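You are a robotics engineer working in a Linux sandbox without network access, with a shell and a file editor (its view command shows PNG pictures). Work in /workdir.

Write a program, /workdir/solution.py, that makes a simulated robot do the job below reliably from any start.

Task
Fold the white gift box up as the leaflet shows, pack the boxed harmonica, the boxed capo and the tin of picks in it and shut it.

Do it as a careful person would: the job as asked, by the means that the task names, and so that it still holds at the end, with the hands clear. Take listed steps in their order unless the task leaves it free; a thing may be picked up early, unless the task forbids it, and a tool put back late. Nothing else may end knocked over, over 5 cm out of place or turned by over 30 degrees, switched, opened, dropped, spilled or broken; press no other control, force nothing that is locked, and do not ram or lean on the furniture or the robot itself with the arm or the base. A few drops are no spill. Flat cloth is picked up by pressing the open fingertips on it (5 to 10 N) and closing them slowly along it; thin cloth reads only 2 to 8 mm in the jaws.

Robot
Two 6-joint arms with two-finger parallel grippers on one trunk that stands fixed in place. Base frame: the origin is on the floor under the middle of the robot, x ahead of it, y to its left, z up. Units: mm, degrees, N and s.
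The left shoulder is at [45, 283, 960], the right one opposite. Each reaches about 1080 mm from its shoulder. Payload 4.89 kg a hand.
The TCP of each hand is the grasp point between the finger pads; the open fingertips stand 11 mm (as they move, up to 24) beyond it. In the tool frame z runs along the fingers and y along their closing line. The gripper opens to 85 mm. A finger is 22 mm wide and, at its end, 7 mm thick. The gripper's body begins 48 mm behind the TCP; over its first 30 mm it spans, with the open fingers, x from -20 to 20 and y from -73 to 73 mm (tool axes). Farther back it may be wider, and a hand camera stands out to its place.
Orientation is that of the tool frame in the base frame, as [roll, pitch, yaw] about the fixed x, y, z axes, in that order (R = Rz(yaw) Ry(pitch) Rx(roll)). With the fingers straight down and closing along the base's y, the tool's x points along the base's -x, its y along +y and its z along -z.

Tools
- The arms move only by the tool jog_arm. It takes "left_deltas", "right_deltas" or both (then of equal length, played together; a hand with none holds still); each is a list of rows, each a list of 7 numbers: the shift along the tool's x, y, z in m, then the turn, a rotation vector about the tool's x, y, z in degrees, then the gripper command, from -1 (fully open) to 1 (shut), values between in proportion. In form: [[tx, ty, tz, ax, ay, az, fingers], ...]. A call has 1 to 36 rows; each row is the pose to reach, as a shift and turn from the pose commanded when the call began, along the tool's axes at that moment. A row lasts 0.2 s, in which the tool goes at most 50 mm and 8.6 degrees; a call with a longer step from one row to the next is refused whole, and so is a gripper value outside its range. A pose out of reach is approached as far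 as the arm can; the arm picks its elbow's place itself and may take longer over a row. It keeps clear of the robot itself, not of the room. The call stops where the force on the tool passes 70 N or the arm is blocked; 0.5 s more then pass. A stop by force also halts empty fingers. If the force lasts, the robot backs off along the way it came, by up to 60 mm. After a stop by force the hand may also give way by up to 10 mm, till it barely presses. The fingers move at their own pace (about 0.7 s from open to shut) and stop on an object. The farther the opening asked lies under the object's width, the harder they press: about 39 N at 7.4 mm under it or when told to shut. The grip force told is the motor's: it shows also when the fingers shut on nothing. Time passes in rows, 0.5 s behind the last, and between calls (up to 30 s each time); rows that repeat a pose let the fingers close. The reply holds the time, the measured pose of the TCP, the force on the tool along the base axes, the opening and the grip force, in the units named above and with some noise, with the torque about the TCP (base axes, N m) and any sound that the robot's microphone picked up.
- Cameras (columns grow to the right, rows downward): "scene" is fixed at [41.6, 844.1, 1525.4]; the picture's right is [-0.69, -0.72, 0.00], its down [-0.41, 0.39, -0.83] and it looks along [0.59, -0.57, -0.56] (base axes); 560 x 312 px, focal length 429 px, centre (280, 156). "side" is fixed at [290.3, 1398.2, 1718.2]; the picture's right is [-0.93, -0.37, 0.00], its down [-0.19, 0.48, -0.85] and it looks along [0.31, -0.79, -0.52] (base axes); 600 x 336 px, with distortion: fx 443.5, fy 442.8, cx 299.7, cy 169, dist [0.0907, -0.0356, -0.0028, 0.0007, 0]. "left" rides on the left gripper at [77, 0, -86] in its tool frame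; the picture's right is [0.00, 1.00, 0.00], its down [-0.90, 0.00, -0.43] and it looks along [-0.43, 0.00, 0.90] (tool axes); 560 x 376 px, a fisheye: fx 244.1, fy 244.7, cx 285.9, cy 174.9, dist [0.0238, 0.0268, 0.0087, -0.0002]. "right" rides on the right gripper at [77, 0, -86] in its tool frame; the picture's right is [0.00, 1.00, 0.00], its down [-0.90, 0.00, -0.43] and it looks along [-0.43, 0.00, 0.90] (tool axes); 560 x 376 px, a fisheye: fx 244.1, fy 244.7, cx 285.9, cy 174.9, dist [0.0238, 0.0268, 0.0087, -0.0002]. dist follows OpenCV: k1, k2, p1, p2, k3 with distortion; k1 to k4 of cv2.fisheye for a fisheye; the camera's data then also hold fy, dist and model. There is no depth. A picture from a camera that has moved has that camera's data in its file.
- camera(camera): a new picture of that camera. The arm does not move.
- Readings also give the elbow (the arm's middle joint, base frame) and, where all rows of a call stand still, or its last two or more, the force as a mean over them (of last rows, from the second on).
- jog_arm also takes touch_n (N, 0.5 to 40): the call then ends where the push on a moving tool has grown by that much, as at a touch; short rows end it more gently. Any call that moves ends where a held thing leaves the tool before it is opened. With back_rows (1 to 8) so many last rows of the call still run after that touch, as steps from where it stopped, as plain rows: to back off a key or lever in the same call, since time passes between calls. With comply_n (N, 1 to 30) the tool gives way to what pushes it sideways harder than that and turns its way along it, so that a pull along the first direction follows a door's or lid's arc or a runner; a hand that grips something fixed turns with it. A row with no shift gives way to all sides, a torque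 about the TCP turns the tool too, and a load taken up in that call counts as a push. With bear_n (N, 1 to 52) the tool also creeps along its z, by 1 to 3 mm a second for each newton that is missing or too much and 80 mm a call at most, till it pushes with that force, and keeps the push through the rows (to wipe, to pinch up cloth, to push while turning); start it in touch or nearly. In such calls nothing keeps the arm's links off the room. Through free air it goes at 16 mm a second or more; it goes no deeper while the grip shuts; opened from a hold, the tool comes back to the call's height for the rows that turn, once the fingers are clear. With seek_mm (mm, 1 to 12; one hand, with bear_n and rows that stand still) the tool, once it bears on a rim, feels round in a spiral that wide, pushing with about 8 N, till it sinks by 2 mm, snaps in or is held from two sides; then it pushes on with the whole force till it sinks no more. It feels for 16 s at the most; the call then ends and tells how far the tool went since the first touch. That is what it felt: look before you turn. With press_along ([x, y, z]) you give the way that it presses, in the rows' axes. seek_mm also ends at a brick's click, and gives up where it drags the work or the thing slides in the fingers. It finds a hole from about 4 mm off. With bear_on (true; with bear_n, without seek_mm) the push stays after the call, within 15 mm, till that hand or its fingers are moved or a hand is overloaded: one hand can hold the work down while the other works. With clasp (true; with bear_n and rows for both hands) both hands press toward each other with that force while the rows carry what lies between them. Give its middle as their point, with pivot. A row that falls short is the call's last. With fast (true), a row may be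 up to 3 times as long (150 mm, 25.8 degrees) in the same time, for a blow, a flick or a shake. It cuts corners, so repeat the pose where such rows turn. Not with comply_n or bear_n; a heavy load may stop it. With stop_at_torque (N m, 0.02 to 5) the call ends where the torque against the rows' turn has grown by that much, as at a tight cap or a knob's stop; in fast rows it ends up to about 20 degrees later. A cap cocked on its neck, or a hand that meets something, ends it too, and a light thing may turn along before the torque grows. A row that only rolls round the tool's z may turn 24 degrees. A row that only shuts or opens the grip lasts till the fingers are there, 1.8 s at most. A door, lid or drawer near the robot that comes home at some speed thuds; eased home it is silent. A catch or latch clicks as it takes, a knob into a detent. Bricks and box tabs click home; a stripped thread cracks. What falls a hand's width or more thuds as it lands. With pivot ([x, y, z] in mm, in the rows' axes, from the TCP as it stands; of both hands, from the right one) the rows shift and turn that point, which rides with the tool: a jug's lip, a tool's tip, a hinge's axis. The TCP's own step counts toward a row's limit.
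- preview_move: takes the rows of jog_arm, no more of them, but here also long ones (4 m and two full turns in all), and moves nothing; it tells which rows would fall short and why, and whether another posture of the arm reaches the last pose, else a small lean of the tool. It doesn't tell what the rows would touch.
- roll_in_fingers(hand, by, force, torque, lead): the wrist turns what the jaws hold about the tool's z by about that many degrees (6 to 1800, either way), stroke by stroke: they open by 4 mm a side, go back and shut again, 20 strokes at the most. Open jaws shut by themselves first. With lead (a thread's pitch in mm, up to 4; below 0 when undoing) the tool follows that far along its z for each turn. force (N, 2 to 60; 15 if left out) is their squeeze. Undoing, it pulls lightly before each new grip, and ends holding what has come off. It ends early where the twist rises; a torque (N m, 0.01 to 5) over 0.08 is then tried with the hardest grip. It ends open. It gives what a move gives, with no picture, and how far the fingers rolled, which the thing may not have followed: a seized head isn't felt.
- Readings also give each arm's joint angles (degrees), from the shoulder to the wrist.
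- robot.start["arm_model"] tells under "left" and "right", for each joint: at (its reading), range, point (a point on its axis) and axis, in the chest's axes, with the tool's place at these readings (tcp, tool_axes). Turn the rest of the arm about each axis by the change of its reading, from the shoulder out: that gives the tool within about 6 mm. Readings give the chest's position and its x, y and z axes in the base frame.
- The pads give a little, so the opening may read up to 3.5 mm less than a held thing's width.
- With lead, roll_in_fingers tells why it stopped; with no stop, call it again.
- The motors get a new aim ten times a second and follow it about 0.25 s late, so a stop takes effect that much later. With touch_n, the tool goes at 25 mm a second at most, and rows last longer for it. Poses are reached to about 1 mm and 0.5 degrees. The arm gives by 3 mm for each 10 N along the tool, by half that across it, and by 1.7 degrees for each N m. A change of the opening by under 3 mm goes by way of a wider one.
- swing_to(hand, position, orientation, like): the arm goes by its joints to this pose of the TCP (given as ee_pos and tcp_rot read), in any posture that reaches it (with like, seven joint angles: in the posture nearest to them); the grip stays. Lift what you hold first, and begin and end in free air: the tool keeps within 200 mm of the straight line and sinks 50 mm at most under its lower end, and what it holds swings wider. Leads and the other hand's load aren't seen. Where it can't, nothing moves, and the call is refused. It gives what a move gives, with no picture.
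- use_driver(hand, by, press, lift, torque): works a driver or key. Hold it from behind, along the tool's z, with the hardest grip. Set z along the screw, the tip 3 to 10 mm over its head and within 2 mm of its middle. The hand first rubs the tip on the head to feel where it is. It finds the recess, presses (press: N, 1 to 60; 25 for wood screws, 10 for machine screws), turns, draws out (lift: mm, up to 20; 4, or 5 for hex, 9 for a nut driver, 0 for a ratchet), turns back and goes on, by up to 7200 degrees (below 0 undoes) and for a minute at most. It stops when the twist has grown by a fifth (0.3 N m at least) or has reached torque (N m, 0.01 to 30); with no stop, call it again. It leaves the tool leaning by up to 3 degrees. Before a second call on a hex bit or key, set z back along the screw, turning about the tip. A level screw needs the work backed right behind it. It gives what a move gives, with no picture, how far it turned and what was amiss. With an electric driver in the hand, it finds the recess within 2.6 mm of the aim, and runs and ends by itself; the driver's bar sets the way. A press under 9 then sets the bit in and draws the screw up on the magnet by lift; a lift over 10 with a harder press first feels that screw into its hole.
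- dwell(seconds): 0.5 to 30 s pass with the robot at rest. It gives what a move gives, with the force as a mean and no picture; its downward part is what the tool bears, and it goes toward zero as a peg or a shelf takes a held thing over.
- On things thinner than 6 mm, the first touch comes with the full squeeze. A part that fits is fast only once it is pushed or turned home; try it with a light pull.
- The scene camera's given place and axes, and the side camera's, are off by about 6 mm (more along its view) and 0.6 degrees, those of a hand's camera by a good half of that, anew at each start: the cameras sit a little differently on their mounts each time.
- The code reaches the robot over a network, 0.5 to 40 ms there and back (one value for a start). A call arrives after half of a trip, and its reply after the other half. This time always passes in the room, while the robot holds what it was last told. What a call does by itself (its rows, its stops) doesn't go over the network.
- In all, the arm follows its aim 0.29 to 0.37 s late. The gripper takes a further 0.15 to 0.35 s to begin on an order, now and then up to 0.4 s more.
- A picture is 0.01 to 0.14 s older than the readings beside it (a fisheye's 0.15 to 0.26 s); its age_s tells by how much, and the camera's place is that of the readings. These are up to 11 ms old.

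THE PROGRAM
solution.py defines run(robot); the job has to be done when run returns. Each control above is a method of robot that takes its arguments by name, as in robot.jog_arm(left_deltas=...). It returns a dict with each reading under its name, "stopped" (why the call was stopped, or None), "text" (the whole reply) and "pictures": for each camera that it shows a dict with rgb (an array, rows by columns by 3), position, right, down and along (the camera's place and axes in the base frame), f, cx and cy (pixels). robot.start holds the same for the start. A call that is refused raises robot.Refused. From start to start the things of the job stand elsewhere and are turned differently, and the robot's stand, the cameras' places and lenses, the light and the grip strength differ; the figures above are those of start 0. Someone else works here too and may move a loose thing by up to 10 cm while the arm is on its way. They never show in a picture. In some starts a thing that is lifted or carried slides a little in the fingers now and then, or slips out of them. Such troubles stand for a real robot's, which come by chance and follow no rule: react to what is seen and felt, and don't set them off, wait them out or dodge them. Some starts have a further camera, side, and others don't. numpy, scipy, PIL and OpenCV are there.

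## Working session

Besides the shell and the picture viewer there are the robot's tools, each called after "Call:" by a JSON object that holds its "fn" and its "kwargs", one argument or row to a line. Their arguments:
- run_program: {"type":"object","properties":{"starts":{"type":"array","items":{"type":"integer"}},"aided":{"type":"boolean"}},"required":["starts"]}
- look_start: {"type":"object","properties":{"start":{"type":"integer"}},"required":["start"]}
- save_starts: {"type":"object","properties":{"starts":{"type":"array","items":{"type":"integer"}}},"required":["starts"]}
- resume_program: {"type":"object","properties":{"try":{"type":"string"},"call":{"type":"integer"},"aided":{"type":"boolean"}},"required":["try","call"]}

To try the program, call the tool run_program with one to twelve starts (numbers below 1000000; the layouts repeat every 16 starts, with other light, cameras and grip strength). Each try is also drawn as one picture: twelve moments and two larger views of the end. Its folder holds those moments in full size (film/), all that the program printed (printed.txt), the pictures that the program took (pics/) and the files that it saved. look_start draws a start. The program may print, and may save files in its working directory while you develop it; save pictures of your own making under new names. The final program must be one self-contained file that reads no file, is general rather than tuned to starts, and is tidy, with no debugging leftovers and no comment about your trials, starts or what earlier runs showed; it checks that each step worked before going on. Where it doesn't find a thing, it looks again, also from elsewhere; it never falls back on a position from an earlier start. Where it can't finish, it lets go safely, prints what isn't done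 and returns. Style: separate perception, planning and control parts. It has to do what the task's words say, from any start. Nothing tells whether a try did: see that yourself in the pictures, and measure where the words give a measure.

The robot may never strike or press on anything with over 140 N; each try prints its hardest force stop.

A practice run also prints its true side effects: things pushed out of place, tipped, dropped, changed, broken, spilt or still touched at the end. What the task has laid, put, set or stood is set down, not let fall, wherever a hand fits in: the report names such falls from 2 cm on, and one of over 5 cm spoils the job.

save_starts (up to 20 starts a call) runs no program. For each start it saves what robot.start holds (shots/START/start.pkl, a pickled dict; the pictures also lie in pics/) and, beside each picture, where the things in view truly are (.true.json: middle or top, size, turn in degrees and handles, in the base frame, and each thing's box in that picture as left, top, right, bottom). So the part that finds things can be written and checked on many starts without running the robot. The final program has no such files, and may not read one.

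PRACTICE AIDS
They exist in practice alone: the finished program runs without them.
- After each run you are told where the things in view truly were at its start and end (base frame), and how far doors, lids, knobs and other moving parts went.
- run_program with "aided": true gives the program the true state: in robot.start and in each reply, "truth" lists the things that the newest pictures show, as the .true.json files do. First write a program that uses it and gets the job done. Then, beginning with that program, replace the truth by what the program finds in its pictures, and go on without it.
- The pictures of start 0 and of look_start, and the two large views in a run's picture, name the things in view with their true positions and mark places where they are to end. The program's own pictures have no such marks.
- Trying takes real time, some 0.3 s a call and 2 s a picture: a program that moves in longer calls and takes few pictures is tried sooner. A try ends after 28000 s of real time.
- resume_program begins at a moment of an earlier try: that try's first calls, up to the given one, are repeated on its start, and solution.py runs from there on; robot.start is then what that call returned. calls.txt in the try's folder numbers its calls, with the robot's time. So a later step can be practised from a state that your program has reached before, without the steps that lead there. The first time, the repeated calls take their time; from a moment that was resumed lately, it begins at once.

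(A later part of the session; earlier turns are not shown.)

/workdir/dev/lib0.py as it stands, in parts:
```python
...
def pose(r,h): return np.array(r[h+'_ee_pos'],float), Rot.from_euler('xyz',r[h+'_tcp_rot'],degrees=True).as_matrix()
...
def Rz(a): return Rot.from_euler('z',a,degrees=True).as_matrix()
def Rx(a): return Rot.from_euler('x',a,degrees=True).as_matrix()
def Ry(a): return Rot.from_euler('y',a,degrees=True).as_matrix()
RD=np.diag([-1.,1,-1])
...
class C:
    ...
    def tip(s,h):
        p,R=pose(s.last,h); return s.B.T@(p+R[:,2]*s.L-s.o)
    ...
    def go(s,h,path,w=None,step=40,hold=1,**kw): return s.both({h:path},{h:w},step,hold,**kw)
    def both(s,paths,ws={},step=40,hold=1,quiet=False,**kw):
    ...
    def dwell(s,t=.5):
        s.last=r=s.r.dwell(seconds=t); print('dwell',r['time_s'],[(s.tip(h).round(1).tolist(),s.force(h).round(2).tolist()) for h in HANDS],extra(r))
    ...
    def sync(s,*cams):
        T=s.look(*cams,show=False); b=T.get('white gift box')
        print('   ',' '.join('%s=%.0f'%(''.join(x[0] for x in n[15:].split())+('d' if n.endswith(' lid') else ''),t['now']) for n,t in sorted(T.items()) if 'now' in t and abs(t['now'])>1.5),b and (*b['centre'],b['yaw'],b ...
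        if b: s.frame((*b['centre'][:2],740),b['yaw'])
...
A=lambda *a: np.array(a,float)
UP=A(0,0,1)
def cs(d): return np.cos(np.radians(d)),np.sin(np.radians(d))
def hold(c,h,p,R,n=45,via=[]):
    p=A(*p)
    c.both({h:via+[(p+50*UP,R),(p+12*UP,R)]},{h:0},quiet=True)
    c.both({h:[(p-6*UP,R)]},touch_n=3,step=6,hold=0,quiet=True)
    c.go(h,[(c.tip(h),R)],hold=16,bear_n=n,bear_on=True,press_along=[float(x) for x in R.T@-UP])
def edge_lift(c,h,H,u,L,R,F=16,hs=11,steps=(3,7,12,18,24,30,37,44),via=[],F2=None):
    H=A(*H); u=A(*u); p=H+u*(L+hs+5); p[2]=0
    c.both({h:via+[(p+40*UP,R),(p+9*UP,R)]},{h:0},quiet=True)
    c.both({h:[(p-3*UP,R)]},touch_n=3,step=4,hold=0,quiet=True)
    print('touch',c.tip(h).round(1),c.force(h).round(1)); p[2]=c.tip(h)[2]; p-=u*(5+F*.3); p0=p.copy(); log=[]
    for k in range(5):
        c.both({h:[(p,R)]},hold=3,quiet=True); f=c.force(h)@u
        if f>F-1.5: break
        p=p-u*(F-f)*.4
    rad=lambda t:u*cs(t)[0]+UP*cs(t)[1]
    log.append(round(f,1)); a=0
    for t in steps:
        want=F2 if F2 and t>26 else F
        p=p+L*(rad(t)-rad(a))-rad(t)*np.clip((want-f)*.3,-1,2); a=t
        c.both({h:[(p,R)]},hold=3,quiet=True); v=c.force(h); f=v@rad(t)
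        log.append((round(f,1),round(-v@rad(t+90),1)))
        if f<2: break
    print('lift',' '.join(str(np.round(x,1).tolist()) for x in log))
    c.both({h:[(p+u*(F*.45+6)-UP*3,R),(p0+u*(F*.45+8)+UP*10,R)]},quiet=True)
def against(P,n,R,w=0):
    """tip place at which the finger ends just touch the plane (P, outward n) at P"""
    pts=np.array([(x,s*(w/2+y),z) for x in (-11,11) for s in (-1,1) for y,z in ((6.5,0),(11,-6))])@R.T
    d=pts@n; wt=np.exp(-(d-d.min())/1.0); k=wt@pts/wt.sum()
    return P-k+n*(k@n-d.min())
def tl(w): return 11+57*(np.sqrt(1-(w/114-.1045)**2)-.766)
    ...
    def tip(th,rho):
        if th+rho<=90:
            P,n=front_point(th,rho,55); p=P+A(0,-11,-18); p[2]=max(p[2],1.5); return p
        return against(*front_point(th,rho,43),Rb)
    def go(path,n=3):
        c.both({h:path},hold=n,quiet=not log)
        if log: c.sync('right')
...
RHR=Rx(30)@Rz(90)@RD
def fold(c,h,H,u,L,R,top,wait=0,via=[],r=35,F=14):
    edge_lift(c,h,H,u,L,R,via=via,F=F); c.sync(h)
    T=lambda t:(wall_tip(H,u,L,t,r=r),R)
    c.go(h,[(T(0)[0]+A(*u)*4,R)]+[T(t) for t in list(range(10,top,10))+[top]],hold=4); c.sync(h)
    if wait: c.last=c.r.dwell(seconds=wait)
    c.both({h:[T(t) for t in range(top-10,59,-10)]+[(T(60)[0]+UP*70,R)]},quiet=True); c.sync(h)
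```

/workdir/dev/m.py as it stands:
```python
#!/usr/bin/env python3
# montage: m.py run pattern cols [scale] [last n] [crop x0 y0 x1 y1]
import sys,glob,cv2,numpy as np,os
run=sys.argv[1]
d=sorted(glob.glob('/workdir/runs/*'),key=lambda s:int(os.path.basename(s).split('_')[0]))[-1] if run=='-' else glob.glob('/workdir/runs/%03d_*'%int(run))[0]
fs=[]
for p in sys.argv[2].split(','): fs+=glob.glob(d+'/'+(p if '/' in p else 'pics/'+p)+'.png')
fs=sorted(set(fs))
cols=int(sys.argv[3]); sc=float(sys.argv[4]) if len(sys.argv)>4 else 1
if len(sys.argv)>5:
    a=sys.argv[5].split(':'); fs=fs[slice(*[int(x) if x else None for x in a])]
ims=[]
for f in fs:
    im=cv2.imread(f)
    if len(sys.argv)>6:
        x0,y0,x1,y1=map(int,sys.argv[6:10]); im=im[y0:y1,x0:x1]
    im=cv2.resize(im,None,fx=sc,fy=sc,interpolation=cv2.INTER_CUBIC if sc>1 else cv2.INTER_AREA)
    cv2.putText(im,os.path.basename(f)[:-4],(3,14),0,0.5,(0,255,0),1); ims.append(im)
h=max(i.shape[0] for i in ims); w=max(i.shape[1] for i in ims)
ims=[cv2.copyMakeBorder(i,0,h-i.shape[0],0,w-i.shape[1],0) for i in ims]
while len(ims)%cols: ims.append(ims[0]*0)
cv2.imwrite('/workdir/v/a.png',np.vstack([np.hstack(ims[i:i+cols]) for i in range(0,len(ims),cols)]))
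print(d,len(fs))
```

Call:
{"fn": "resume_program", "kwargs": {
  "try": "runs/033_start3",
  "call": 89,
  "aided": true
}}

```text
start 3: the program ran to its end; ended at 387 s after 72 calls; force stops 0; side effects: fan box lid is still touched; picture: runs/035_start3/film.png
truly, at the start (base frame, mm): white gift box middle [755.0, -102.0, 741.0], turned 2.0 degrees; boxed harmonica middle [786.0, 318.0, 750.0], turned -90.0 degrees; white gift box inside top [755.0, -100.0, 743.0], turned 2.0 degrees; boxed capo middle [643.0, -340.0, 749.0], turned 12.0 degrees; tin of picks middle [680.0, 300.0, 748.0], turned 13.0 degrees; white gift box lid flap middle [746.0, 223.0, 741.0], turned to -0.0 degrees (shut 90.0, open 0.0); white gift box lid middle [749.0, 119.0, 741.0], turned to 0.0 degrees (shut 90.0, open 0.0); white gift box left lid wing middle [651.0, 120.0, 741.0], turned to 0.0 degrees (shut 90.0, open 0.0); white gift box left front ear middle [650.0, -217.0, 741.0], turned to -0.0 degrees (shut 90.0, open 0.0); white gift box right lid wing middle [846.0, 125.0, 741.0], turned to 0.0 degrees (shut 90.0, open 0.0); white gift box wall top middle [759.0, -245.0, 741.0], turned to -0.0 degrees (shut 90.0, open 0.0); white gift box inner wall middle [760.0, -274.0, 741.0], turned to -0.0 degrees (shut 90.0, open 0.0); white gift box front wall middle [758.0, -215.0, 741.0], turned to -0.0 degrees (shut 90.0, open 0.0); white gift box left side middle [647.0, -105.0, 741.0], turned to -0.0 degrees (shut 90.0, open 0.0); white gift box back wall middle [752.0, 11.0, 741.0], turned to -0.0 degrees (shut 90.0, open 0.0); white gift box left back ear middle [644.0, 8.0, 741.0], turned to 0.0 degrees (shut 90.0, open 0.0)
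truly, at the end (base frame, mm): white gift box middle [758.0, -101.0, 742.0], turned 0.0 degrees; boxed harmonica middle [786.0, 318.0, 750.0], turned -90.0 degrees; white gift box inside top [758.0, -99.0, 743.0], turned 0.0 degrees; boxed capo middle [643.0, -340.0, 749.0], turned 12.0 degrees; tin of picks middle [680.0, 300.0, 748.0], turned 13.0 degrees; white gift box back wall middle [758.0, 12.0, 741.0], turned to -0.2 degrees (shut 90.0, open 0.0); white gift box lid middle [759.0, 120.0, 741.0], turned to 0.2 degrees (shut 90.0, open 0.0); white gift box left back ear middle [705.0, -14.0, 769.0], turned to 82.7 degrees (shut 90.0, open 0.0); white gift box right back ear middle [811.0, -15.0, 769.0], turned to 83.6 degrees (shut 90.0, open 0.0); white gift box left lid wing middle [681.0, 124.0, 762.0], turned to 87.4 degrees (shut 90.0, open 0.0); white gift box lid flap middle [759.0, 208.0, 762.0], turned to 72.8 degrees (shut 90.0, open 0.0); white gift box right lid wing middle [856.0, 123.0, 742.0], turned to 0.5 degrees (shut 90.0, open 0.0); white gift box left side middle [675.0, -101.0, 768.0], turned to 88.7 degrees (shut 90.0, open 0.0); white gift box right side middle [840.0, -101.0, 768.0], turned to 88.7 degrees (shut 90.0, open 0.0); white gift box wall top middle [757.0, -185.0, 795.0], turned to 78.6 degrees (shut 90.0, open 0.0); white gift box front wall middle [757.0, -188.0, 768.0], turned to 89.6 degrees (shut 90.0, open 0.0)
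truly, parts that move: white gift box lid flap turns from 90 (shut) to 0 (open) degrees: -0 at the start, -0 to 138.8 on the way, 72.8 at the end; white gift box lid turns from 90 (shut) to 0 (open) degrees: 0 at the start, -0.6 to 0.2 on the way, 0.2 at the end; white gift box left lid wing turns from 90 (shut) to 0 (open) degrees: 0 at the start, 0 to 164.9 on the way, 87.4 at the end; white gift box left front ear turns from 90 (shut) to 0 (open) degrees: -0 at the start, -0 to 89.6 on the way, 89.6 at the end; white gift box right lid wing turns from 90 (shut) to 0 (open) degrees: 0 at the start, 0 to 0.8 on the way, 0.5 at the end; white gift box wall top turns from 90 (shut) to 0 (open) degrees: -0 at the start, -0 to 78.8 on the way, 78.6 at the end; white gift box inner wall turns from 90 (shut) to 0 (open) degrees: -0 at the start, -0 to 100.5 on the way, 100.5 at the end; white gift box front wall turns from 90 (shut) to 0 (open) degrees: -0 at the start, -0 to 89.6 on the way, 89.6 at the end
 F [-4.7 -0.5 24.2] w 0.0 []
266.0 left want [-132.  108.   60.] tip [-136.   106.5   41.6] F [-0.4  0.2  0.5] w 0.0 []
268.5 left want [-132.  108.   10.] tip [-135.9  106.4    2.4] F [-0.3  0.6 -0.1] w 0.0 ["stopped in row 2 (left hand): the force on the tool changed by as much as was asked; the commanded pose now lies on the row's line, as far along as th"]
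272.4 left want [-56.6  55.9   7.5] tip [-56.1  55.4   9. ] F [ 0.4  0.1 -0.2] w 0.0 []
    fw=90 iw=100 lbe=83 lfe=90 ls=89 rbe=-17 rs=89 wt=79 (756.0, -101.0, 741.0, 1.0, 0)
278.1 left want [132. 108.  60.] tip [131.4 108.8  60.7] F [-0.1  0.5  0.9] w 0.0 []
281.0 left want [132. 108.  10.] tip [130.9 109.4  10.3] F [-0.7  0.   0.5] w 0.0 []
284.8 left want [56.6 55.9  7.5] tip [56.7 56.2  7.1] F [-0.5 -0.1  0. ] w 0.0 []
    fw=90 iw=100 lbe=83 lfe=90 ls=89 rbe=84 rfe=90 rs=89 wt=79 (756.0, -101.0, 741.0, 1.0, 0)
297.4 right want [  0.4 170.1   8.1] tip [  0.5 170.1   7.5] F [-9.6 -4.2 41.6] w 0.0 []
    iw=100 lbe=83 ls=89 rbe=84 rs=89 wt=79 (756.0, -101.0, 742.0, 1.0, 0)
touch [-135.9  248.1    1.3] [-0.1  0.1  0.4]
lift 13.1 [11.2, 0.4] [10.5, 2.1] [12.4, 3.7] [12.8, 5.6] [12.3, 5.8] [14.8, 6.1] [13.6, 5.7] [12.1, 5.0]
    iw=100 lbe=83 llw=18 ls=89 rbe=84 rs=89 wt=79 (757.0, -101.0, 742.0, 0.0, 0)
321.8 left want [-53.8 248.    9.9] tip [-53.4 248.1  12.3] F [1.  0.2 3.8] w 0.0 []
    iw=100 lbe=83 llw=165 ls=89 rbe=84 rs=89 wt=79 (757.0, -101.0, 742.0, 0.0, 0)
    iw=100 lbe=83 llw=88 ls=89 rbe=84 rs=89 wt=79 (757.0, -101.0, 742.0, 0.0, 0)
touch [136.3 248.9   8.1] [-0.3  0.6  0.3]
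lift -0.1 [-0.1, -0.0]
    iw=100 lbe=83 llw=88 ls=89 rbe=84 rs=89 (757.0, -101.0, 742.0, 0.0, 0)
344.1 left want [ 53.8 248.    9.9] tip [ 54.1 247.1   9.9] F [0.  0.2 0.1] w 0.0 []
    iw=100 lbe=83 llw=88 ls=89 rbe=84 rs=89 wt=79 (757.0, -101.0, 742.0, 0.0, 0)
    iw=100 lbe=83 llw=87 ls=89 rbe=84 rs=89 wt=79 (757.0, -101.0, 742.0, 0.0, 0)
touch [  0.3 362.3   0.1] [ 0.2 -0.1  1.6]
lift 14.4 [13.4, 0.8] [14.7, 1.9] [12.2, 3.1] [15.3, 3.9] [15.2, 3.6] [13.2, 3.4] [13.1, 3.0] [13.4, 2.5]
    iw=100 lbe=83 llw=87 ls=89 lf=20 rbe=84 rs=89 wt=79 (758.0, -101.0, 742.0, 0.0, 0)
383.8 left want [  0.  287.9  26. ] tip [ -0.6 287.8  25.8] F [1.3 1.7 1.7] w 0.0 []
    iw=100 lbe=83 llw=87 ls=89 lf=139 rbe=84 rs=89 wt=79 (758.0, -101.0, 742.0, 0.0, 0)
    iw=100 lbe=83 llw=87 ls=89 lf=73 rbe=84 rs=89 wt=79 (758.0, -101.0, 742.0, 0.0, 0)
    iw=100 lbe=83 llw=87 ls=89 lf=73 rbe=84 rs=89 wt=79 (758.0, -101.0, 742.0, 0.0, 0)
```

```bash
cd /workdir
python3 - <<'E'
s=open('dev/lib0.py').read()
s=s.replace("""    c.both({h:[(p-3*UP,R)]},touch_n=3,step=4,hold=0,quiet=True)
    print""","""    for k in range(3):
        c.both({h:[(p-3*UP,R)]},touch_n=3,step=4,hold=0,quiet=True)
        if c.tip(h)[2]<4.5: break
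    print""")
s+='''
def unhold(c,h,up=35):
    p,R=pose(c.last,h); c.cmd[h]=(p,R)
    c.both({h:[(c.tip(h)+UP*(up+18),c.B.T@R)]},quiet=True); c.cmd[h]=pose(c.last,h)
'''
open('dev/lib0.py','w').write(s)
E
cat > dev/e1.py <<'E'
def run(robot):
    c=C(robot,(758,-101,740),0.0)
    R=Rx(-20)@Ry(-5)@RD
    fold(c,'left',(77,248,1.4),(1,0,0),44,R,170,wait=10,via=[(A(0,330,130),RD),(A(140,248,110),R)])
    c.both({'left':[(A(0,380,120),RD)]},quiet=True)
    unhold(c,'right')
    hold(c,'right',(0,-25,3),RHR,n=25,via=[(A(0,170,120),RHR),(A(0,-25,120),RHR)]); c.sync('left','scene','side')
E
dev/mk >/dev/null; python3 dev/mock.py 2>&1 | grep '!!\|Error'; tail -1 runs/035_start3/calls.txt
```

```text
161 386.7 s camera
```

Call:
{"fn": "resume_program", "kwargs": {
  "try": "runs/035_start3",
  "call": 161,
  "aided": true
}}

```text
start 3: the program ran to its end; ended at 438 s after 27 calls; force stops 0; side effects: fan box is still touched; picture: runs/036_start3/film.png
truly, at the start (base frame, mm): white gift box middle [755.0, -102.0, 741.0], turned 2.0 degrees; boxed harmonica middle [786.0, 318.0, 750.0], turned -90.0 degrees; white gift box inside top [755.0, -100.0, 743.0], turned 2.0 degrees; boxed capo middle [643.0, -340.0, 749.0], turned 12.0 degrees; tin of picks middle [680.0, 300.0, 748.0], turned 13.0 degrees; white gift box lid flap middle [746.0, 223.0, 741.0], turned to -0.0 degrees (shut 90.0, open 0.0); white gift box lid middle [749.0, 119.0, 741.0], turned to 0.0 degrees (shut 90.0, open 0.0); white gift box left lid wing middle [651.0, 120.0, 741.0], turned to 0.0 degrees (shut 90.0, open 0.0); white gift box left front ear middle [650.0, -217.0, 741.0], turned to -0.0 degrees (shut 90.0, open 0.0); white gift box right lid wing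 middle [846.0, 125.0, 741.0], turned to 0.0 degrees (shut 90.0, open 0.0); white gift box wall top middle [759.0, -245.0, 741.0], turned to -0.0 degrees (shut 90.0, open 0.0); white gift box inner wall middle [760.0, -274.0, 741.0], turned to -0.0 degrees (shut 90.0, open 0.0); white gift box front wall middle [758.0, -215.0, 741.0], turned to -0.0 degrees (shut 90.0, open 0.0); white gift box left side middle [647.0, -105.0, 741.0], turned to -0.0 degrees (shut 90.0, open 0.0); white gift box back wall middle [752.0, 11.0, 741.0], turned to -0.0 degrees (shut 90.0, open 0.0); white gift box left back ear middle [644.0, 8.0, 741.0], turned to 0.0 degrees (shut 90.0, open 0.0)
truly, at the end (base frame, mm): white gift box middle [759.0, -101.0, 741.0], turned 1.0 degrees; boxed harmonica middle [786.0, 318.0, 750.0], turned -90.0 degrees; white gift box inside top [759.0, -99.0, 743.0], turned 1.0 degrees; boxed capo middle [643.0, -340.0, 749.0], turned 12.0 degrees; tin of picks middle [680.0, 300.0, 748.0], turned 13.0 degrees; white gift box inner wall middle [760.0, -181.0, 770.0], turned to 100.6 degrees (shut 90.0, open 0.0); white gift box front wall middle [760.0, -188.0, 768.0], turned to 89.6 degrees (shut 90.0, open 0.0); white gift box wall top middle [760.0, -184.0, 795.0], turned to 78.5 degrees (shut 90.0, open 0.0); white gift box right front ear middle [813.0, -184.0, 769.0], turned to 89.6 degrees (shut 90.0, open 0.0); white gift box right side middle [841.0, -100.0, 768.0], turned to 88.7 degrees (shut 90.0, open 0.0); white gift box left side middle [677.0, -102.0, 768.0], turned to 88.7 degrees (shut 90.0, open 0.0); white gift box right back ear middle [810.0, -14.0, 769.0], turned to 83.5 degrees (shut 90.0, open 0.0); white gift box left back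 ear middle [704.0, -15.0, 769.0], turned to 82.7 degrees (shut 90.0, open 0.0); white gift box lid flap middle [754.0, 208.0, 763.0], turned to 72.8 degrees (shut 90.0, open 0.0); white gift box back wall middle [757.0, 12.0, 741.0], turned to 0.1 degrees (shut 90.0, open 0.0); white gift box left lid wing middle [677.0, 123.0, 762.0], turned to 87.4 degrees (shut 90.0, open 0.0)
truly, parts that move: white gift box lid flap turns from 90 (shut) to 0 (open) degrees: -0 at the start, -0 to 138.8 on the way, 72.8 at the end; white gift box lid turns from 90 (shut) to 0 (open) degrees: 0 at the start, -0.6 to 0.3 on the way, 0 at the end; white gift box left lid wing turns from 90 (shut) to 0 (open) degrees: 0 at the start, 0 to 164.9 on the way, 87.4 at the end; white gift box left front ear turns from 90 (shut) to 0 (open) degrees: -0 at the start, -0 to 89.6 on the way, 89.6 at the end; white gift box right lid wing turns from 90 (shut) to 0 (open) degrees: 0 at the start, 0 to 169.2 on the way, 101.4 at the end; white gift box wall top turns from 90 (shut) to 0 (open) degrees: -0 at the start, -0 to 78.8 on the way, 78.5 at the end; white gift box inner wall turns from 90 (shut) to 0 (open) degrees: -0 at the start, -0 to 100.6 on the way, 100.6 at the end; white gift box front wall turns from 90 (shut) to 0 (open) degrees: -0 at the start, -0 to 89.6 on the way, 89.6 at the end
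touch [137.6 247.    2. ] [ 0.5  0.9 -0.1]
lift 14.0 [12.8, 1.2] [13.9, 2.0] [11.3, 3.9] [12.3, 4.4] [11.1, 4.6] [12.7, 4.1] [11.3, 4.0] [12.3, 3.3]
    iw=100 lbe=83 ls=89 lf=73 rbe=84 rlw=22 rs=89 wt=78 (759.0, -100.0, 742.0, 1.0, 0)
412.7 left want [ 53.8 248.    9.9] tip [ 53.5 248.8  12.4] F [ 2.5 -0.1  3. ] w 0.0 []
    iw=100 lbe=83 llw=87 ls=89 lf=73 rbe=84 rlw=167 rs=89 wt=78 (759.0, -100.0, 742.0, 1.0, 0)
    iw=101 lbe=83 llw=87 ls=89 lf=73 rbe=84 rlw=101 rs=89 wt=78 (759.0, -100.0, 742.0, 1.0, 0)
438.1 right want [ -0.1 -26.    8.6] tip [  0.4 -26.    7.9] F [-7.7 -2.  23.9] w 0.0 []
    fw=90 iw=101 lbe=83 lfe=90 ls=89 lf=73 rbe=84 rfe=90 rs=89 wt=78 (759.0, -101.0, 741.0, 1.0, 0)
```

```bash
cd /workdir; tail -1 runs/036_start3/calls.txt; python3 dev/m.py 36 '*left*,*scene*,*side*' 2 1.4 -3:
```

```text
188 438.2 s camera
/workdir/runs/036_start3 3
```

View /workdir/v/a.png

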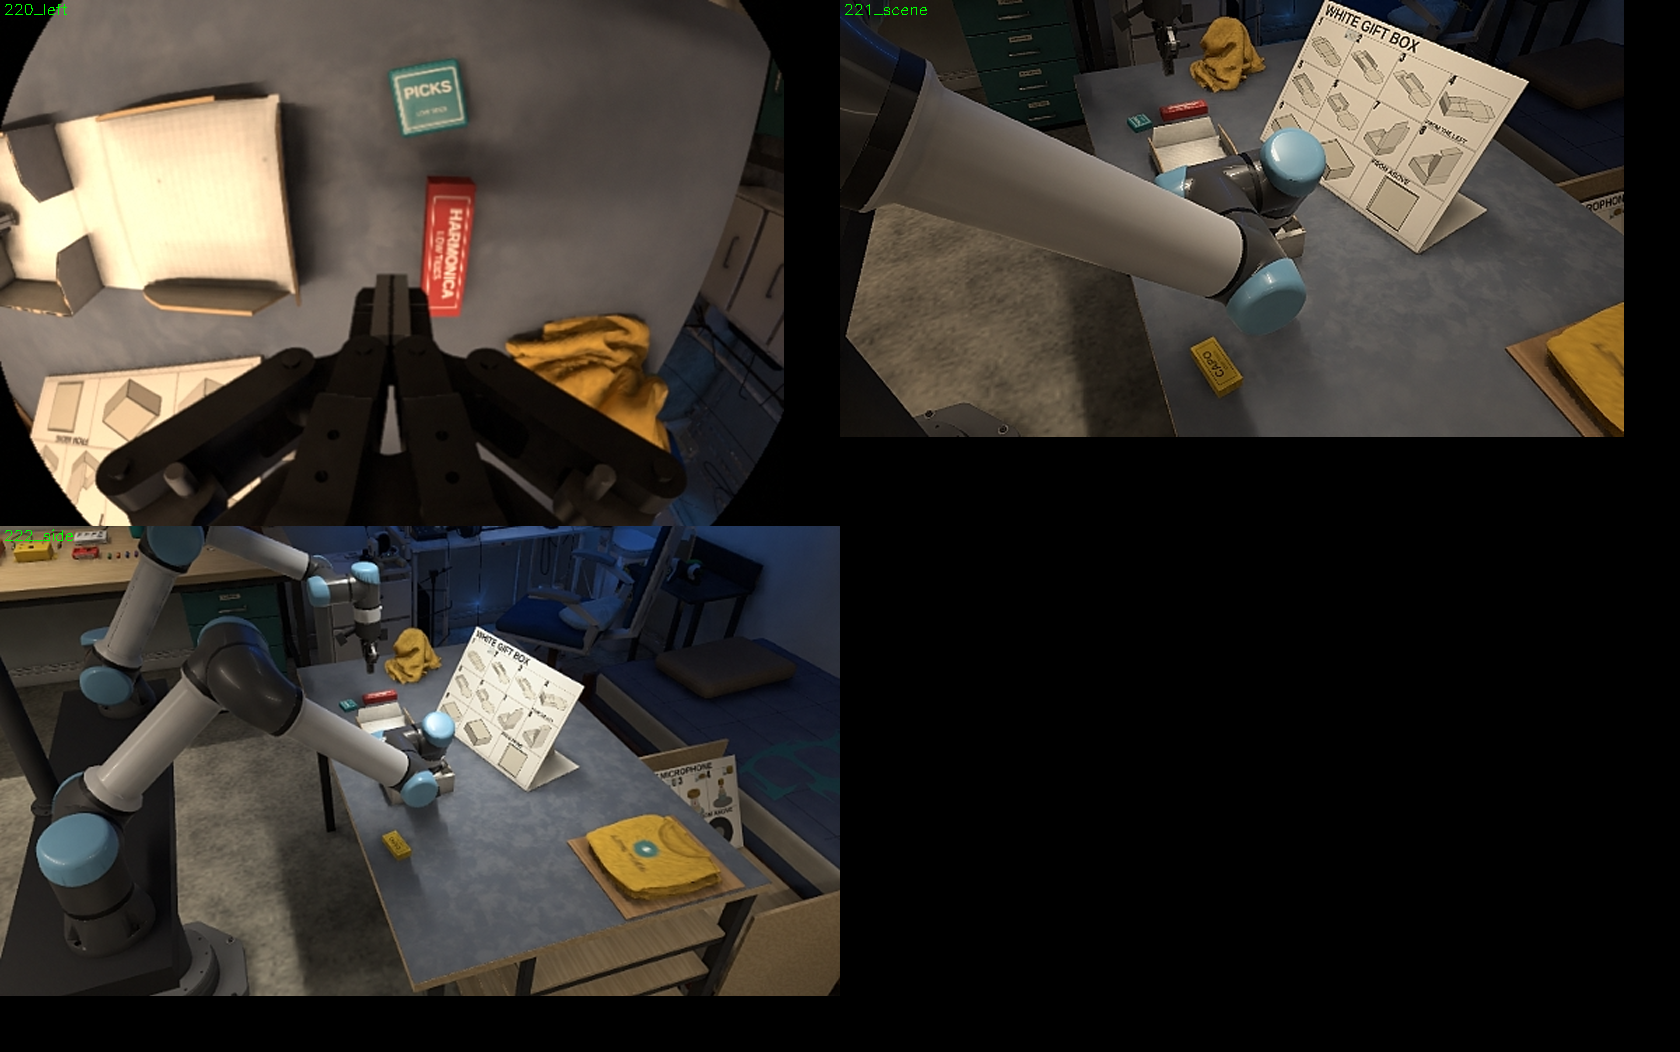

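```bash
cd /workdir; cat >> dev/lib0.py <<'E'
def bk(a,r=1): co,si=cs(a); return A(0,co,si)*r
def lid_point(bw,ld,l,out=1.4):
    """point l along the lid, out behind its mid-plane"""
    return A(0,86.5,1.4)+bk(bw,53.2)+bk(bw+ld,l)+bk(bw+ld-90,out)
def raise_lid(c):
    h='left'
    def grip(psi,fl): return (lid_point(psi,0,163.1,0)+bk(psi+fl,18),Rx(psi+fl-90)@RD)
    p,R=grip(0,73)
    c.go(h,[(p+bk(73,70),R),(p+bk(73,40),R),(p,R)],w=36)
    c.go(h,[(p,R)],w=0,hold=2)
    c.go(h,[grip(a,73-a*.45) for a in range(5,56,5)],hold=3); c.sync(h)
    c.go(h,[grip(a,73-a*.45) for a in range(50,19,-10)],hold=3); c.sync(h)
    p,R=grip(20,64)
    c.go(h,[(p,R)],w=36); c.go(h,[(p+bk(84,50),R)]); c.sync(h)
    R=Rx(-45)@Rz(90)@RD
    T=lambda bw,ld,l:(against(lid_point(bw,ld,l),bk(bw+ld-90),R),R)
    c.go(h,[(A(0,350,130),R),(A(0,335,50),R),(A(0,300,25),R),(A(0,275,25),R)],w=0); c.sync(h)
    c.go(h,[T(a,0,135) for a in range(20,91,10)],hold=3); c.sync(h)
    c.go(h,[T(90,a,120) for a in (10,20,30,40,48)],hold=3); c.sync(h,'scene','side')
    c.last=c.r.dwell(seconds=30)
    c.go(h,[T(90,a,120) for a in (35,20)]+[T(a,20,120) for a in (75,60,45,35)]); c.sync(h,'scene','side')
E
cat > dev/e1.py <<'E'
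def run(robot):
    c=C(robot,(759,-101,740),1.0)
    raise_lid(c)
E
dev/mk >/dev/null; python3 dev/mock.py 2>&1 | grep '!!\|Error'
```

```text
(no output)
```

Call:
{"fn": "resume_program", "kwargs": {
  "try": "runs/036_start3",
  "call": 188,
  "aided": true
}}

```text
start 3: the program ran to its end; ended at 494 s after 22 calls; force stops 0; side effects: fan box is still touched; picture: runs/037_start3/film.png
truly, at the start (base frame, mm): white gift box middle [755.0, -102.0, 741.0], turned 2.0 degrees; boxed harmonica middle [786.0, 318.0, 750.0], turned -90.0 degrees; white gift box inside top [755.0, -100.0, 743.0], turned 2.0 degrees; boxed capo middle [643.0, -340.0, 749.0], turned 12.0 degrees; tin of picks middle [680.0, 300.0, 748.0], turned 13.0 degrees; white gift box lid flap middle [746.0, 223.0, 741.0], turned to -0.0 degrees (shut 90.0, open 0.0); white gift box lid middle [749.0, 119.0, 741.0], turned to 0.0 degrees (shut 90.0, open 0.0); white gift box left lid wing middle [651.0, 120.0, 741.0], turned to 0.0 degrees (shut 90.0, open 0.0); white gift box left front ear middle [650.0, -217.0, 741.0], turned to -0.0 degrees (shut 90.0, open 0.0); white gift box right lid wing middle [846.0, 125.0, 741.0], turned to 0.0 degrees (shut 90.0, open 0.0); white gift box wall top middle [759.0, -245.0, 741.0], turned to -0.0 degrees (shut 90.0, open 0.0); white gift box inner wall middle [760.0, -274.0, 741.0], turned to -0.0 degrees (shut 90.0, open 0.0); white gift box front wall middle [758.0, -215.0, 741.0], turned to -0.0 degrees (shut 90.0, open 0.0); white gift box left side middle [647.0, -105.0, 741.0], turned to -0.0 degrees (shut 90.0, open 0.0); white gift box back wall middle [752.0, 11.0, 741.0], turned to -0.0 degrees (shut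 90.0, open 0.0); white gift box left back ear middle [644.0, 8.0, 741.0], turned to 0.0 degrees (shut 90.0, open 0.0)
truly, at the end (base frame, mm): white gift box middle [760.0, -102.0, 741.0], turned 1.0 degrees; boxed capo middle [643.0, -340.0, 749.0], turned 12.0 degrees; tin of picks middle [680.0, 300.0, 748.0], turned 13.0 degrees; white gift box inner wall middle [761.0, -182.0, 770.0], turned to 100.7 degrees (shut 90.0, open 0.0); white gift box front wall middle [761.0, -189.0, 768.0], turned to 89.6 degrees (shut 90.0, open 0.0); white gift box wall top middle [761.0, -185.0, 795.0], turned to 78.4 degrees (shut 90.0, open 0.0); white gift box lid middle [758.0, 53.0, 854.0], turned to 23.4 degrees (shut 90.0, open 0.0); white gift box lid flap middle [758.0, 70.0, 948.0], turned to 57.7 degrees (shut 90.0, open 0.0); white gift box right side middle [842.0, -101.0, 768.0], turned to 88.7 degrees (shut 90.0, open 0.0); white gift box left side middle [678.0, -103.0, 768.0], turned to 88.7 degrees (shut 90.0, open 0.0); white gift box right lid wing middle [831.0, 36.0, 865.0], turned to 101.2 degrees (shut 90.0, open 0.0); white gift box left lid wing middle [680.0, 34.0, 865.0], turned to 87.3 degrees (shut 90.0, open 0.0); white gift box back wall middle [759.0, 4.0, 760.0], turned to 44.7 degrees (shut 90.0, open 0.0); box leaflet middle [1055.0, -23.0, 873.0], turned -75.0 degrees; yellow t-shirt middle [950.0, 494.0, 775.0], its own corners (two of the hem, then the upper outer ends) [[945.0, 413.0, 742.0], [927.0, 489.0, 741.0], [1048.0, 510.0, 741.0], [877.0, 433.0, 743.0]], the middle of its top edge [1002.0, 586.0, 742.0], 17% lying open
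truly, parts that move: white gift box lid flap turns from 90 (shut) to 0 (open) degrees: -0 at the start, -0 to 72.8 on the way, 57.7 at the end; white gift box lid turns from 90 (shut) to 0 (open) degrees: 0 at the start, -0.7 to 45.9 on the way, 23.4 at the end; white gift box left lid wing turns from 90 (shut) to 0 (open) degrees: 0 at the start, 0 to 87.4 on the way, 87.3 at the end; white gift box left front ear turns from 90 (shut) to 0 (open) degrees: -0 at the start, -0 to 89.6 on the way, 89.6 at the end; white gift box right lid wing turns from 90 (shut) to 0 (open) degrees: 0 at the start, 0 to 169.2 on the way, 101.2 at the end; white gift box wall top turns from 90 (shut) to 0 (open) degrees: -0 at the start, -0 to 78.6 on the way, 78.4 at the end; white gift box inner wall turns from 90 (shut) to 0 (open) degrees: -0 at the start, -0 to 100.7 on the way, 100.7 at the end; white gift box front wall turns from 90 (shut) to 0 (open) degrees: -0 at the start, -0 to 89.6 on the way, 89.6 at the end
440.0 left want [  0.  308.1  18.6] tip [  0.7 309.6  19.3] F [ 0.7  0.4 -0.9] w 36.1 []
441.9 left want [  0.  308.1  18.6] tip [  0.3 308.4  19.3] F [ 0.5 -2.1  0.2] w 2.7 []
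445.4 left want [  0.  206.4 196.1] tip [  0.1 206.1 196.5] F [-1.1  1.5  1.5] w 3.2 []
    fw=90 iw=101 lfe=90 llw=87 ls=89 ld=11 lf=46 rfe=90 rlw=101 rs=89 wt=78 (759.0, -101.0, 741.0, 1.0, 0)
447.9 left want [  0.  291.6  93.3] tip [ -0.  292.7  91.9] F [ 2.7  0.8 -0.6] w 2.9 []
    fw=90 iw=101 lfe=90 llw=87 ls=89 lf=64 rfe=90 rlw=101 rs=89 wt=78 (759.0, -101.0, 741.0, 1.0, 0)
449.5 left want [  0.  291.6  93.3] tip [ -0.8 291.8  91.5] F [ 0.6  0.2 -0.1] w 36.0 []
450.8 left want [  0.  296.9 143. ] tip [ -0.  296.8 141.7] F [ 0.1 -0.5 -0.7] w 36.0 []
    bw=14 fw=90 iw=101 lbe=83 lfe=90 ls=89 lf=65 rbe=84 rfe=90 rs=89 wt=78 (759.0, -101.0, 741.0, 1.0, 0)
455.2 left want [  0. 275.  25.] tip [ -0.3 276.4  26. ] F [0.7 0.3 0.2] w 0.2 []
    fw=90 iw=101 lfe=90 llw=87 ls=89 lf=65 rfe=90 rlw=101 rs=89 wt=78 (759.0, -101.0, 741.0, 1.0, 0)
458.1 left want [ -0.   95.7 181.8] tip [ -1.2  94.  182.4] F [ 0.3  0.  -0.2] w 0.2 []
    bw=84 fw=90 lbe=89 llw=87 ls=89 ld=10 lf=65 rbe=89 rlw=101 rs=89 wt=78 (760.0, -101.0, 741.0, 1.0, 0)
460.4 left want [ -0.   -5.6 140.2] tip [  1.1  -1.4 140.3] F [-1.2 10.9  3.8] w 0.2 []
    bw=90 fw=90 lbe=90 llw=87 ls=89 ld=46 lf=59 rbe=90 rlw=101 rs=89 wt=78 (760.0, -101.0, 741.0, 1.0, 0)
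493.8 left want [ -0.  206.9 120.4] tip [ -0.5 206.5 120.8] F [ 0.5 -0.1  0.2] w 0.2 []
    bw=45 fw=90 lbe=85 llw=87 ls=89 ld=23 lf=58 rbe=85 rlw=101 rs=89 wt=78 (760.0, -102.0, 741.0, 1.0, 0)
```

```bash
cd /workdir; tail -24 runs/037_start3/calls.txt | tr '\n' ';'; python3 dev/m.py 37 '*scene*,*side*' 2 2.5 -4: 120 60 420 260
```

```text
187 438.1 s camera;188 438.2 s camera;189 440.0 s jog_arm;190 441.9 s jog_arm;191 445.4 s jog_arm;192 445.4 s camera;193 447.9 s jog_arm;194 447.9 s camera;195 449.5 s jog_arm;196 450.8 s jog_arm;197 450.8 s camera;198 455.2 s jog_arm;199 455.2 s camera;200 458.1 s jog_arm;201 458.1 s camera;202 460.4 s jog_arm;203 460.4 s camera;204 460.4 s camera;205 460.4 s camera;206 491.0 s dwell;207 493.8 s jog_arm;208 493.8 s camera;209 493.8 s camera;210 493.8 s camera;/workdir/runs/037_start3 4
```

View /workdir/v/a.png

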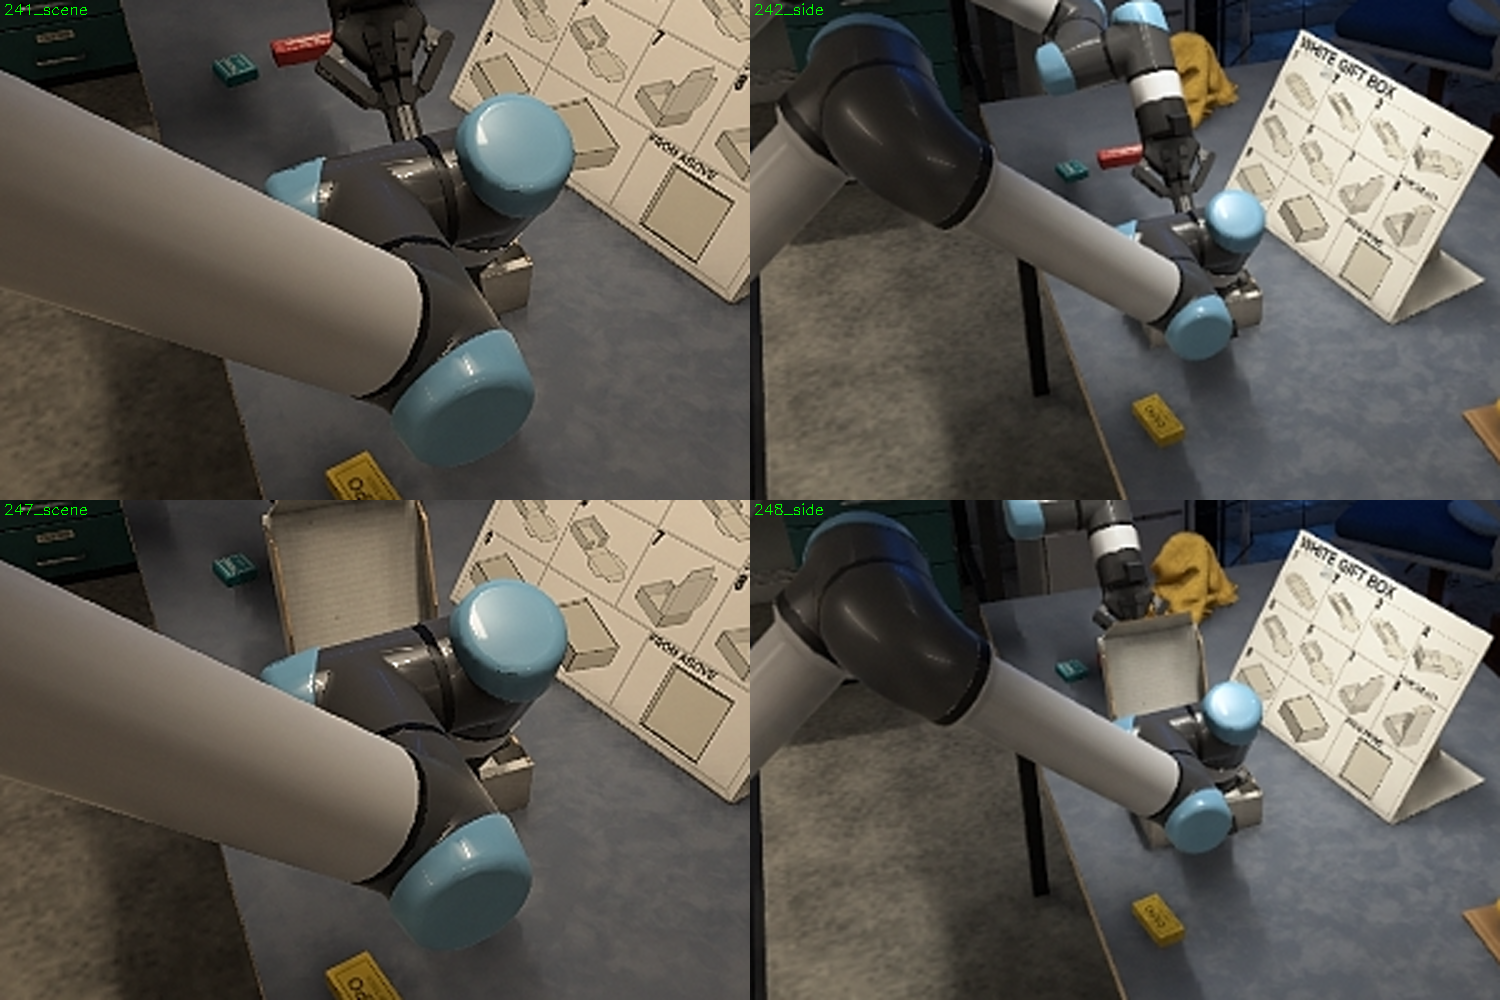

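```bash
cd /workdir; cat >> dev/lib0.py <<'E'
def straddle(al,W=80,zb=32,dy=0):
    """left open hand: lower tip behind the back wall, upper tip on the lid opened by al"""
    lo=A(0,87.9+dy,zb); P=lid_point(90,90-al,0); d=bk(180-al)
    b=(P-lo)@d; l=-b+np.sqrt(b*b-((P-lo)@(P-lo)-W*W))
    up=P+d*l; v=(lo-up)/W; t=np.degrees(np.arctan2(-v[2],v[1])); R=Rx(-t)@RD
    return ((lo+up)/2+R[:,2]*(24-tl(W)),R,W)
def flap_point(al,fl,d):
    return lid_point(90,90-al,163.1,0)+bk(180-al+fl,d)+bk(90-al+fl,1.4),bk(90-al+fl)
def shut(c):
    h='left'; W=80
    RT=Rx(35)@Rz(90)@RD
    hold(c,'right',(0,-88,60),RT,n=15,via=[(A(0,-25,100),RHR),(A(0,-88,110),RT)])
    p,R,_=straddle(45); print(p,np.degrees(np.arccos(-R[2,2])))
    c.go(h,[(p+A(0,170,30),R,0),(p+A(0,150,15),R,W)]); c.sync(h)
    c.go(h,[(p+A(0,y,z),R,W) for y,z in ((110,10),(60,12),(30,10),(10,4),(0,0))],hold=3); c.sync(h,'side')
    c.go(h,[straddle(a) for a in (40,35)],hold=3); c.sync(h,'side')
    unhold(c,'right',10); c.sync(h,'side')
    RF=Rx(50)@Rz(-90)@RD
    c.go('right',[(A(0,-135,90),RT),(A(0,-135,100),RF)])
    c.go(h,[straddle(a) for a in (30,25)],hold=3); c.sync(h,'side')
    F=lambda al,fl:(against(*flap_point(al,fl,24),RF),RF)
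    c.go('right',[F(25,a) for a in (45,60,75,90,105)],hold=3); c.sync('right','side')
    for al in (20,16,12):
        c.both({h:[straddle(al)],'right':[F(al,106)]},hold=3); c.sync('right','side')
    p=F(12,106)[0]
    c.go('right',[(p+A(0,-15,0),RF),(p+A(0,-15,45),RF)],hold=3); c.sync('right','side')
    RP=Rx(25)@Rz(-90)@RD
    c.go('right',[(A(0,-60,120),RP),(A(0,-60,80),RP)],hold=3); c.sync('right','side')
    c.go('right',[(A(0,-60,56),RP)],touch_n=10); c.sync('right','side')
    c.go('right',[(A(0,-60,120),RP)]); c.sync('right','side')
    p,R,_=straddle(12)
    c.go(h,[(p+A(0,10,20),R),(p+A(0,50,100),R)]); c.sync(h,'right','side','scene')
    c.last=c.r.dwell(seconds=10); c.sync(h,'right','side','scene')
E
cat > dev/e1.py <<'E'
def run(robot):
    c=C(robot,(760,-102,740),1.0)
    unhold(c,'right')
    shut(c)
E
dev/mk >/dev/null; python3 dev/mock.py 2>&1 | grep '!!\|Error'
```

```text
(no output)
```

Call:
{"fn": "resume_program", "kwargs": {
  "try": "runs/037_start3",
  "call": 210,
  "aided": true
}}

```text
start 3: the program ran to its end; ended at 545 s after 53 calls; force stops 0; side effects: none; picture: runs/038_start3/film.png
truly, at the start (base frame, mm): white gift box middle [755.0, -102.0, 741.0], turned 2.0 degrees; boxed harmonica middle [786.0, 318.0, 750.0], turned -90.0 degrees; white gift box inside top [755.0, -100.0, 743.0], turned 2.0 degrees; boxed capo middle [643.0, -340.0, 749.0], turned 12.0 degrees; tin of picks middle [680.0, 300.0, 748.0], turned 13.0 degrees; white gift box lid flap middle [746.0, 223.0, 741.0], turned to -0.0 degrees (shut 90.0, open 0.0); white gift box lid middle [749.0, 119.0, 741.0], turned to 0.0 degrees (shut 90.0, open 0.0); white gift box left lid wing middle [651.0, 120.0, 741.0], turned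 to 0.0 degrees (shut 90.0, open 0.0); white gift box left front ear middle [650.0, -217.0, 741.0], turned to -0.0 degrees (shut 90.0, open 0.0); white gift box right lid wing middle [846.0, 125.0, 741.0], turned to 0.0 degrees (shut 90.0, open 0.0); white gift box wall top middle [759.0, -245.0, 741.0], turned to -0.0 degrees (shut 90.0, open 0.0); white gift box inner wall middle [760.0, -274.0, 741.0], turned to -0.0 degrees (shut 90.0, open 0.0); white gift box front wall middle [758.0, -215.0, 741.0], turned to -0.0 degrees (shut 90.0, open 0.0); white gift box left side middle [647.0, -105.0, 741.0], turned to -0.0 degrees (shut 90.0, open 0.0); white gift box back wall middle [752.0, 11.0, 741.0], turned to -0.0 degrees (shut 90.0, open 0.0); white gift box left back ear middle [644.0, 8.0, 741.0], turned to 0.0 degrees (shut 90.0, open 0.0)
truly, at the end (base frame, mm): boxed harmonica middle [786.0, 318.0, 750.0], turned -90.0 degrees; boxed capo middle [643.0, -340.0, 749.0], turned 12.0 degrees; tin of picks middle [680.0, 300.0, 748.0], turned 13.0 degrees; white gift box wall top middle [762.0, -190.0, 795.0], turned to 78.0 degrees (shut 90.0, open 0.0); white gift box inner wall middle [762.0, -186.0, 770.0], turned to 101.0 degrees (shut 90.0, open 0.0); white gift box lid flap middle [762.0, -182.0, 769.0], turned to 86.5 degrees (shut 90.0, open 0.0); white gift box front wall middle [762.0, -193.0, 768.0], turned to 89.6 degrees (shut 90.0, open 0.0); white gift box lid middle [762.0, -100.0, 793.0], turned to 93.4 degrees (shut 90.0, open 0.0); white gift box left front ear middle [710.0, -190.0, 768.0], turned to 89.6 degrees (shut 90.0, open 0.0); white gift box back wall middle [762.0, -19.0, 768.0], turned to 87.8 degrees (shut 90.0, open 0.0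); white gift box right lid wing middle [835.0, -102.0, 772.0], turned to 100.9 degrees (shut 90.0, open 0.0); white gift box left lid wing middle [684.0, -103.0, 772.0], turned to 88.0 degrees (shut 90.0, open 0.0); white gift box left side middle [680.0, -107.0, 768.0], turned to 89.5 degrees (shut 90.0, open 0.0); white gift box right side middle [844.0, -106.0, 768.0], turned to 89.5 degrees (shut 90.0, open 0.0); box leaflet middle [1055.0, -23.0, 873.0], turned -75.0 degrees
truly, parts that move: white gift box lid flap turns from 90 (shut) to 0 (open) degrees: -0 at the start, -0 to 100.6 on the way, 86.5 at the end; white gift box lid turns from 90 (shut) to 0 (open) degrees: 0 at the start, -0.7 to 93.4 on the way, 93.4 at the end; white gift box left lid wing turns from 90 (shut) to 0 (open) degrees: 0 at the start, 0 to 88 on the way, 88 at the end; white gift box left front ear turns from 90 (shut) to 0 (open) degrees: -0 at the start, -0 to 89.6 on the way, 89.6 at the end; white gift box right lid wing turns from 90 (shut) to 0 (open) degrees: 0 at the start, 0 to 101.4 on the way, 100.9 at the end; white gift box wall top turns from 90 (shut) to 0 (open) degrees: -0 at the start, -0 to 78.5 on the way, 78 at the end; white gift box inner wall turns from 90 (shut) to 0 (open) degrees: -0 at the start, -0 to 101 on the way, 101 at the end; white gift box front wall turns from 90 (shut) to 0 (open) degrees: -0 at the start, -0 to 90.5 on the way, 89.6 at the end
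 -101.0, 741.0, 1.0, 0)
510.0 left want [ 0.  53.3 54.9] tip [ 0.9 55.  55. ] F [0.6 1.7 0.5] w 81.2 []
    bw=90 fw=90 iw=101 lbe=90 llw=87 ls=89 ld=52 lf=58 rlw=101 rs=89 wt=78 (760.0, -101.0, 741.0, 1.0, 0)
    bw=90 fw=90 iw=101 lbe=90 llw=87 ls=89 ld=52 lf=58 rlw=101 rs=89 wt=78 (760.0, -102.0, 741.0, 1.0, 0)
516.8 right want [   0. -135.  100.] tip [  -0.4 -135.   100.8] F [-0.8  0.   0.1] w 0.0 []
518.4 left want [ 0.  50.4 49.6] tip [ 2.  51.5 48.7] F [0.1 0.5 1.2] w 81.0 []
    bw=90 fw=90 iw=101 lbe=90 llw=87 ls=89 ld=61 lf=58 rlw=101 rs=89 wt=78 (761.0, -109.0, 741.0, 1.0, 0)
520.9 right want [ -0.  -73.9  91.7] tip [  0.7 -73.9  92.8] F [ 0.3 -0.9  0.2] w 0.0 []
    bw=90 fw=90 lbe=90 llw=87 ls=89 ld=66 lf=82 rlw=101 rs=89 wt=78 None
522.4 left want [ 0.  49.1 46.7] tip [ 1.9 50.5 46.3] F [0.3 1.9 0.8] w 80.8 []
522.4 right want [ -0.  -76.9  78.1] tip [ -0.1 -76.7  79.3] F [-0.3 -1.5  0.1] w 0.0 []
    bw=90 fw=90 iw=101 lbe=90 llw=87 ls=89 ld=69 lf=100 rlw=101 rs=89 wt=78 (761.0, -106.0, 741.0, 1.0, 0)
523.9 left want [ 0.  48.3 44.3] tip [ 2.3 49.7 43.2] F [-0.7  1.3  1.6] w 80.8 []
523.9 right want [ -0.  -78.8  67.1] tip [ -0.8 -78.7  67.6] F [ 0.6 -1.7 -0.1] w 0.0 []
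    bw=89 fw=90 iw=101 lbe=90 llw=87 ls=89 ld=74 lf=100 rlw=101 rs=89 wt=78 (761.0, -105.0, 741.0, 0.0, 0)
525.4 left want [ 0.  47.6 41.7] tip [ 2.2 49.  41.7] F [0.6 1.6 2.5] w 81.3 []
525.4 right want [ -0.  -79.8  56. ] tip [  0.2 -80.3  62.3] F [ 1.2 -3.  10.8] w 0.0 []
    bw=89 fw=90 iw=101 lbe=90 llw=87 ls=89 ld=77 lf=100 rlw=101 rs=89 wt=78 (761.0, -105.0, 741.0, 0.0, 0)
527.3 right want [ -0.  -94.8 101. ] tip [ -1.  -94.  101.2] F [-0.1  0.4  0.1] w 0.0 []
    bw=87 fw=90 iw=101 lbe=89 llw=88 ls=89 ld=81 lf=93 rlw=101 rs=89 wt=78 None
529.8 right want [  0. -60.  80.] tip [  0.3 -58.9  79.6] F [-0.1 -0.2 -0.1] w 0.0 []
    bw=87 fw=90 iw=101 lbe=89 llw=88 ls=89 ld=86 lf=92 rlw=101 rs=89 wt=78 None
531.6 right want [  0. -60.  56.] tip [  0.8 -60.   56.9] F [0.6 0.3 0.4] w 0.0 []
    bw=88 fw=90 iw=101 lbe=90 llw=88 ls=90 ld=93 lf=86 rlw=101 rs=90 wt=78 None
532.9 right want [  0. -60. 120.] tip [ -1.3 -59.6 121.8] F [-0.2 -0.4 -0.4] w 0.0 []
    bw=88 fw=90 iw=101 lbe=90 llw=88 ls=90 ld=93 lf=86 rlw=101 rs=90 wt=78 None
534.6 left want [  0.   97.6 141.7] tip [  2.9  97.4 142.5] F [-0.1  0.  -1.1] w 81.0 []
    bw=88 fw=90 iw=101 lfe=90 llw=88 ls=90 ld=93 lf=86 rlw=101 rs=90 wt=78 None
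    bw=88 fw=90 iw=101 lfe=90 llw=88 ls=90 ld=93 lf=86 rlw=101 rs=90 wt=78 None
```

```bash
cd /workdir; cp dev/lib0.py dev/lib0_shut.py; python3 dev/m.py 38 '*left*,*right*,*side*,*scene*' 4 0.8 -16:
```

```text
/workdir/runs/038_start3 16
```

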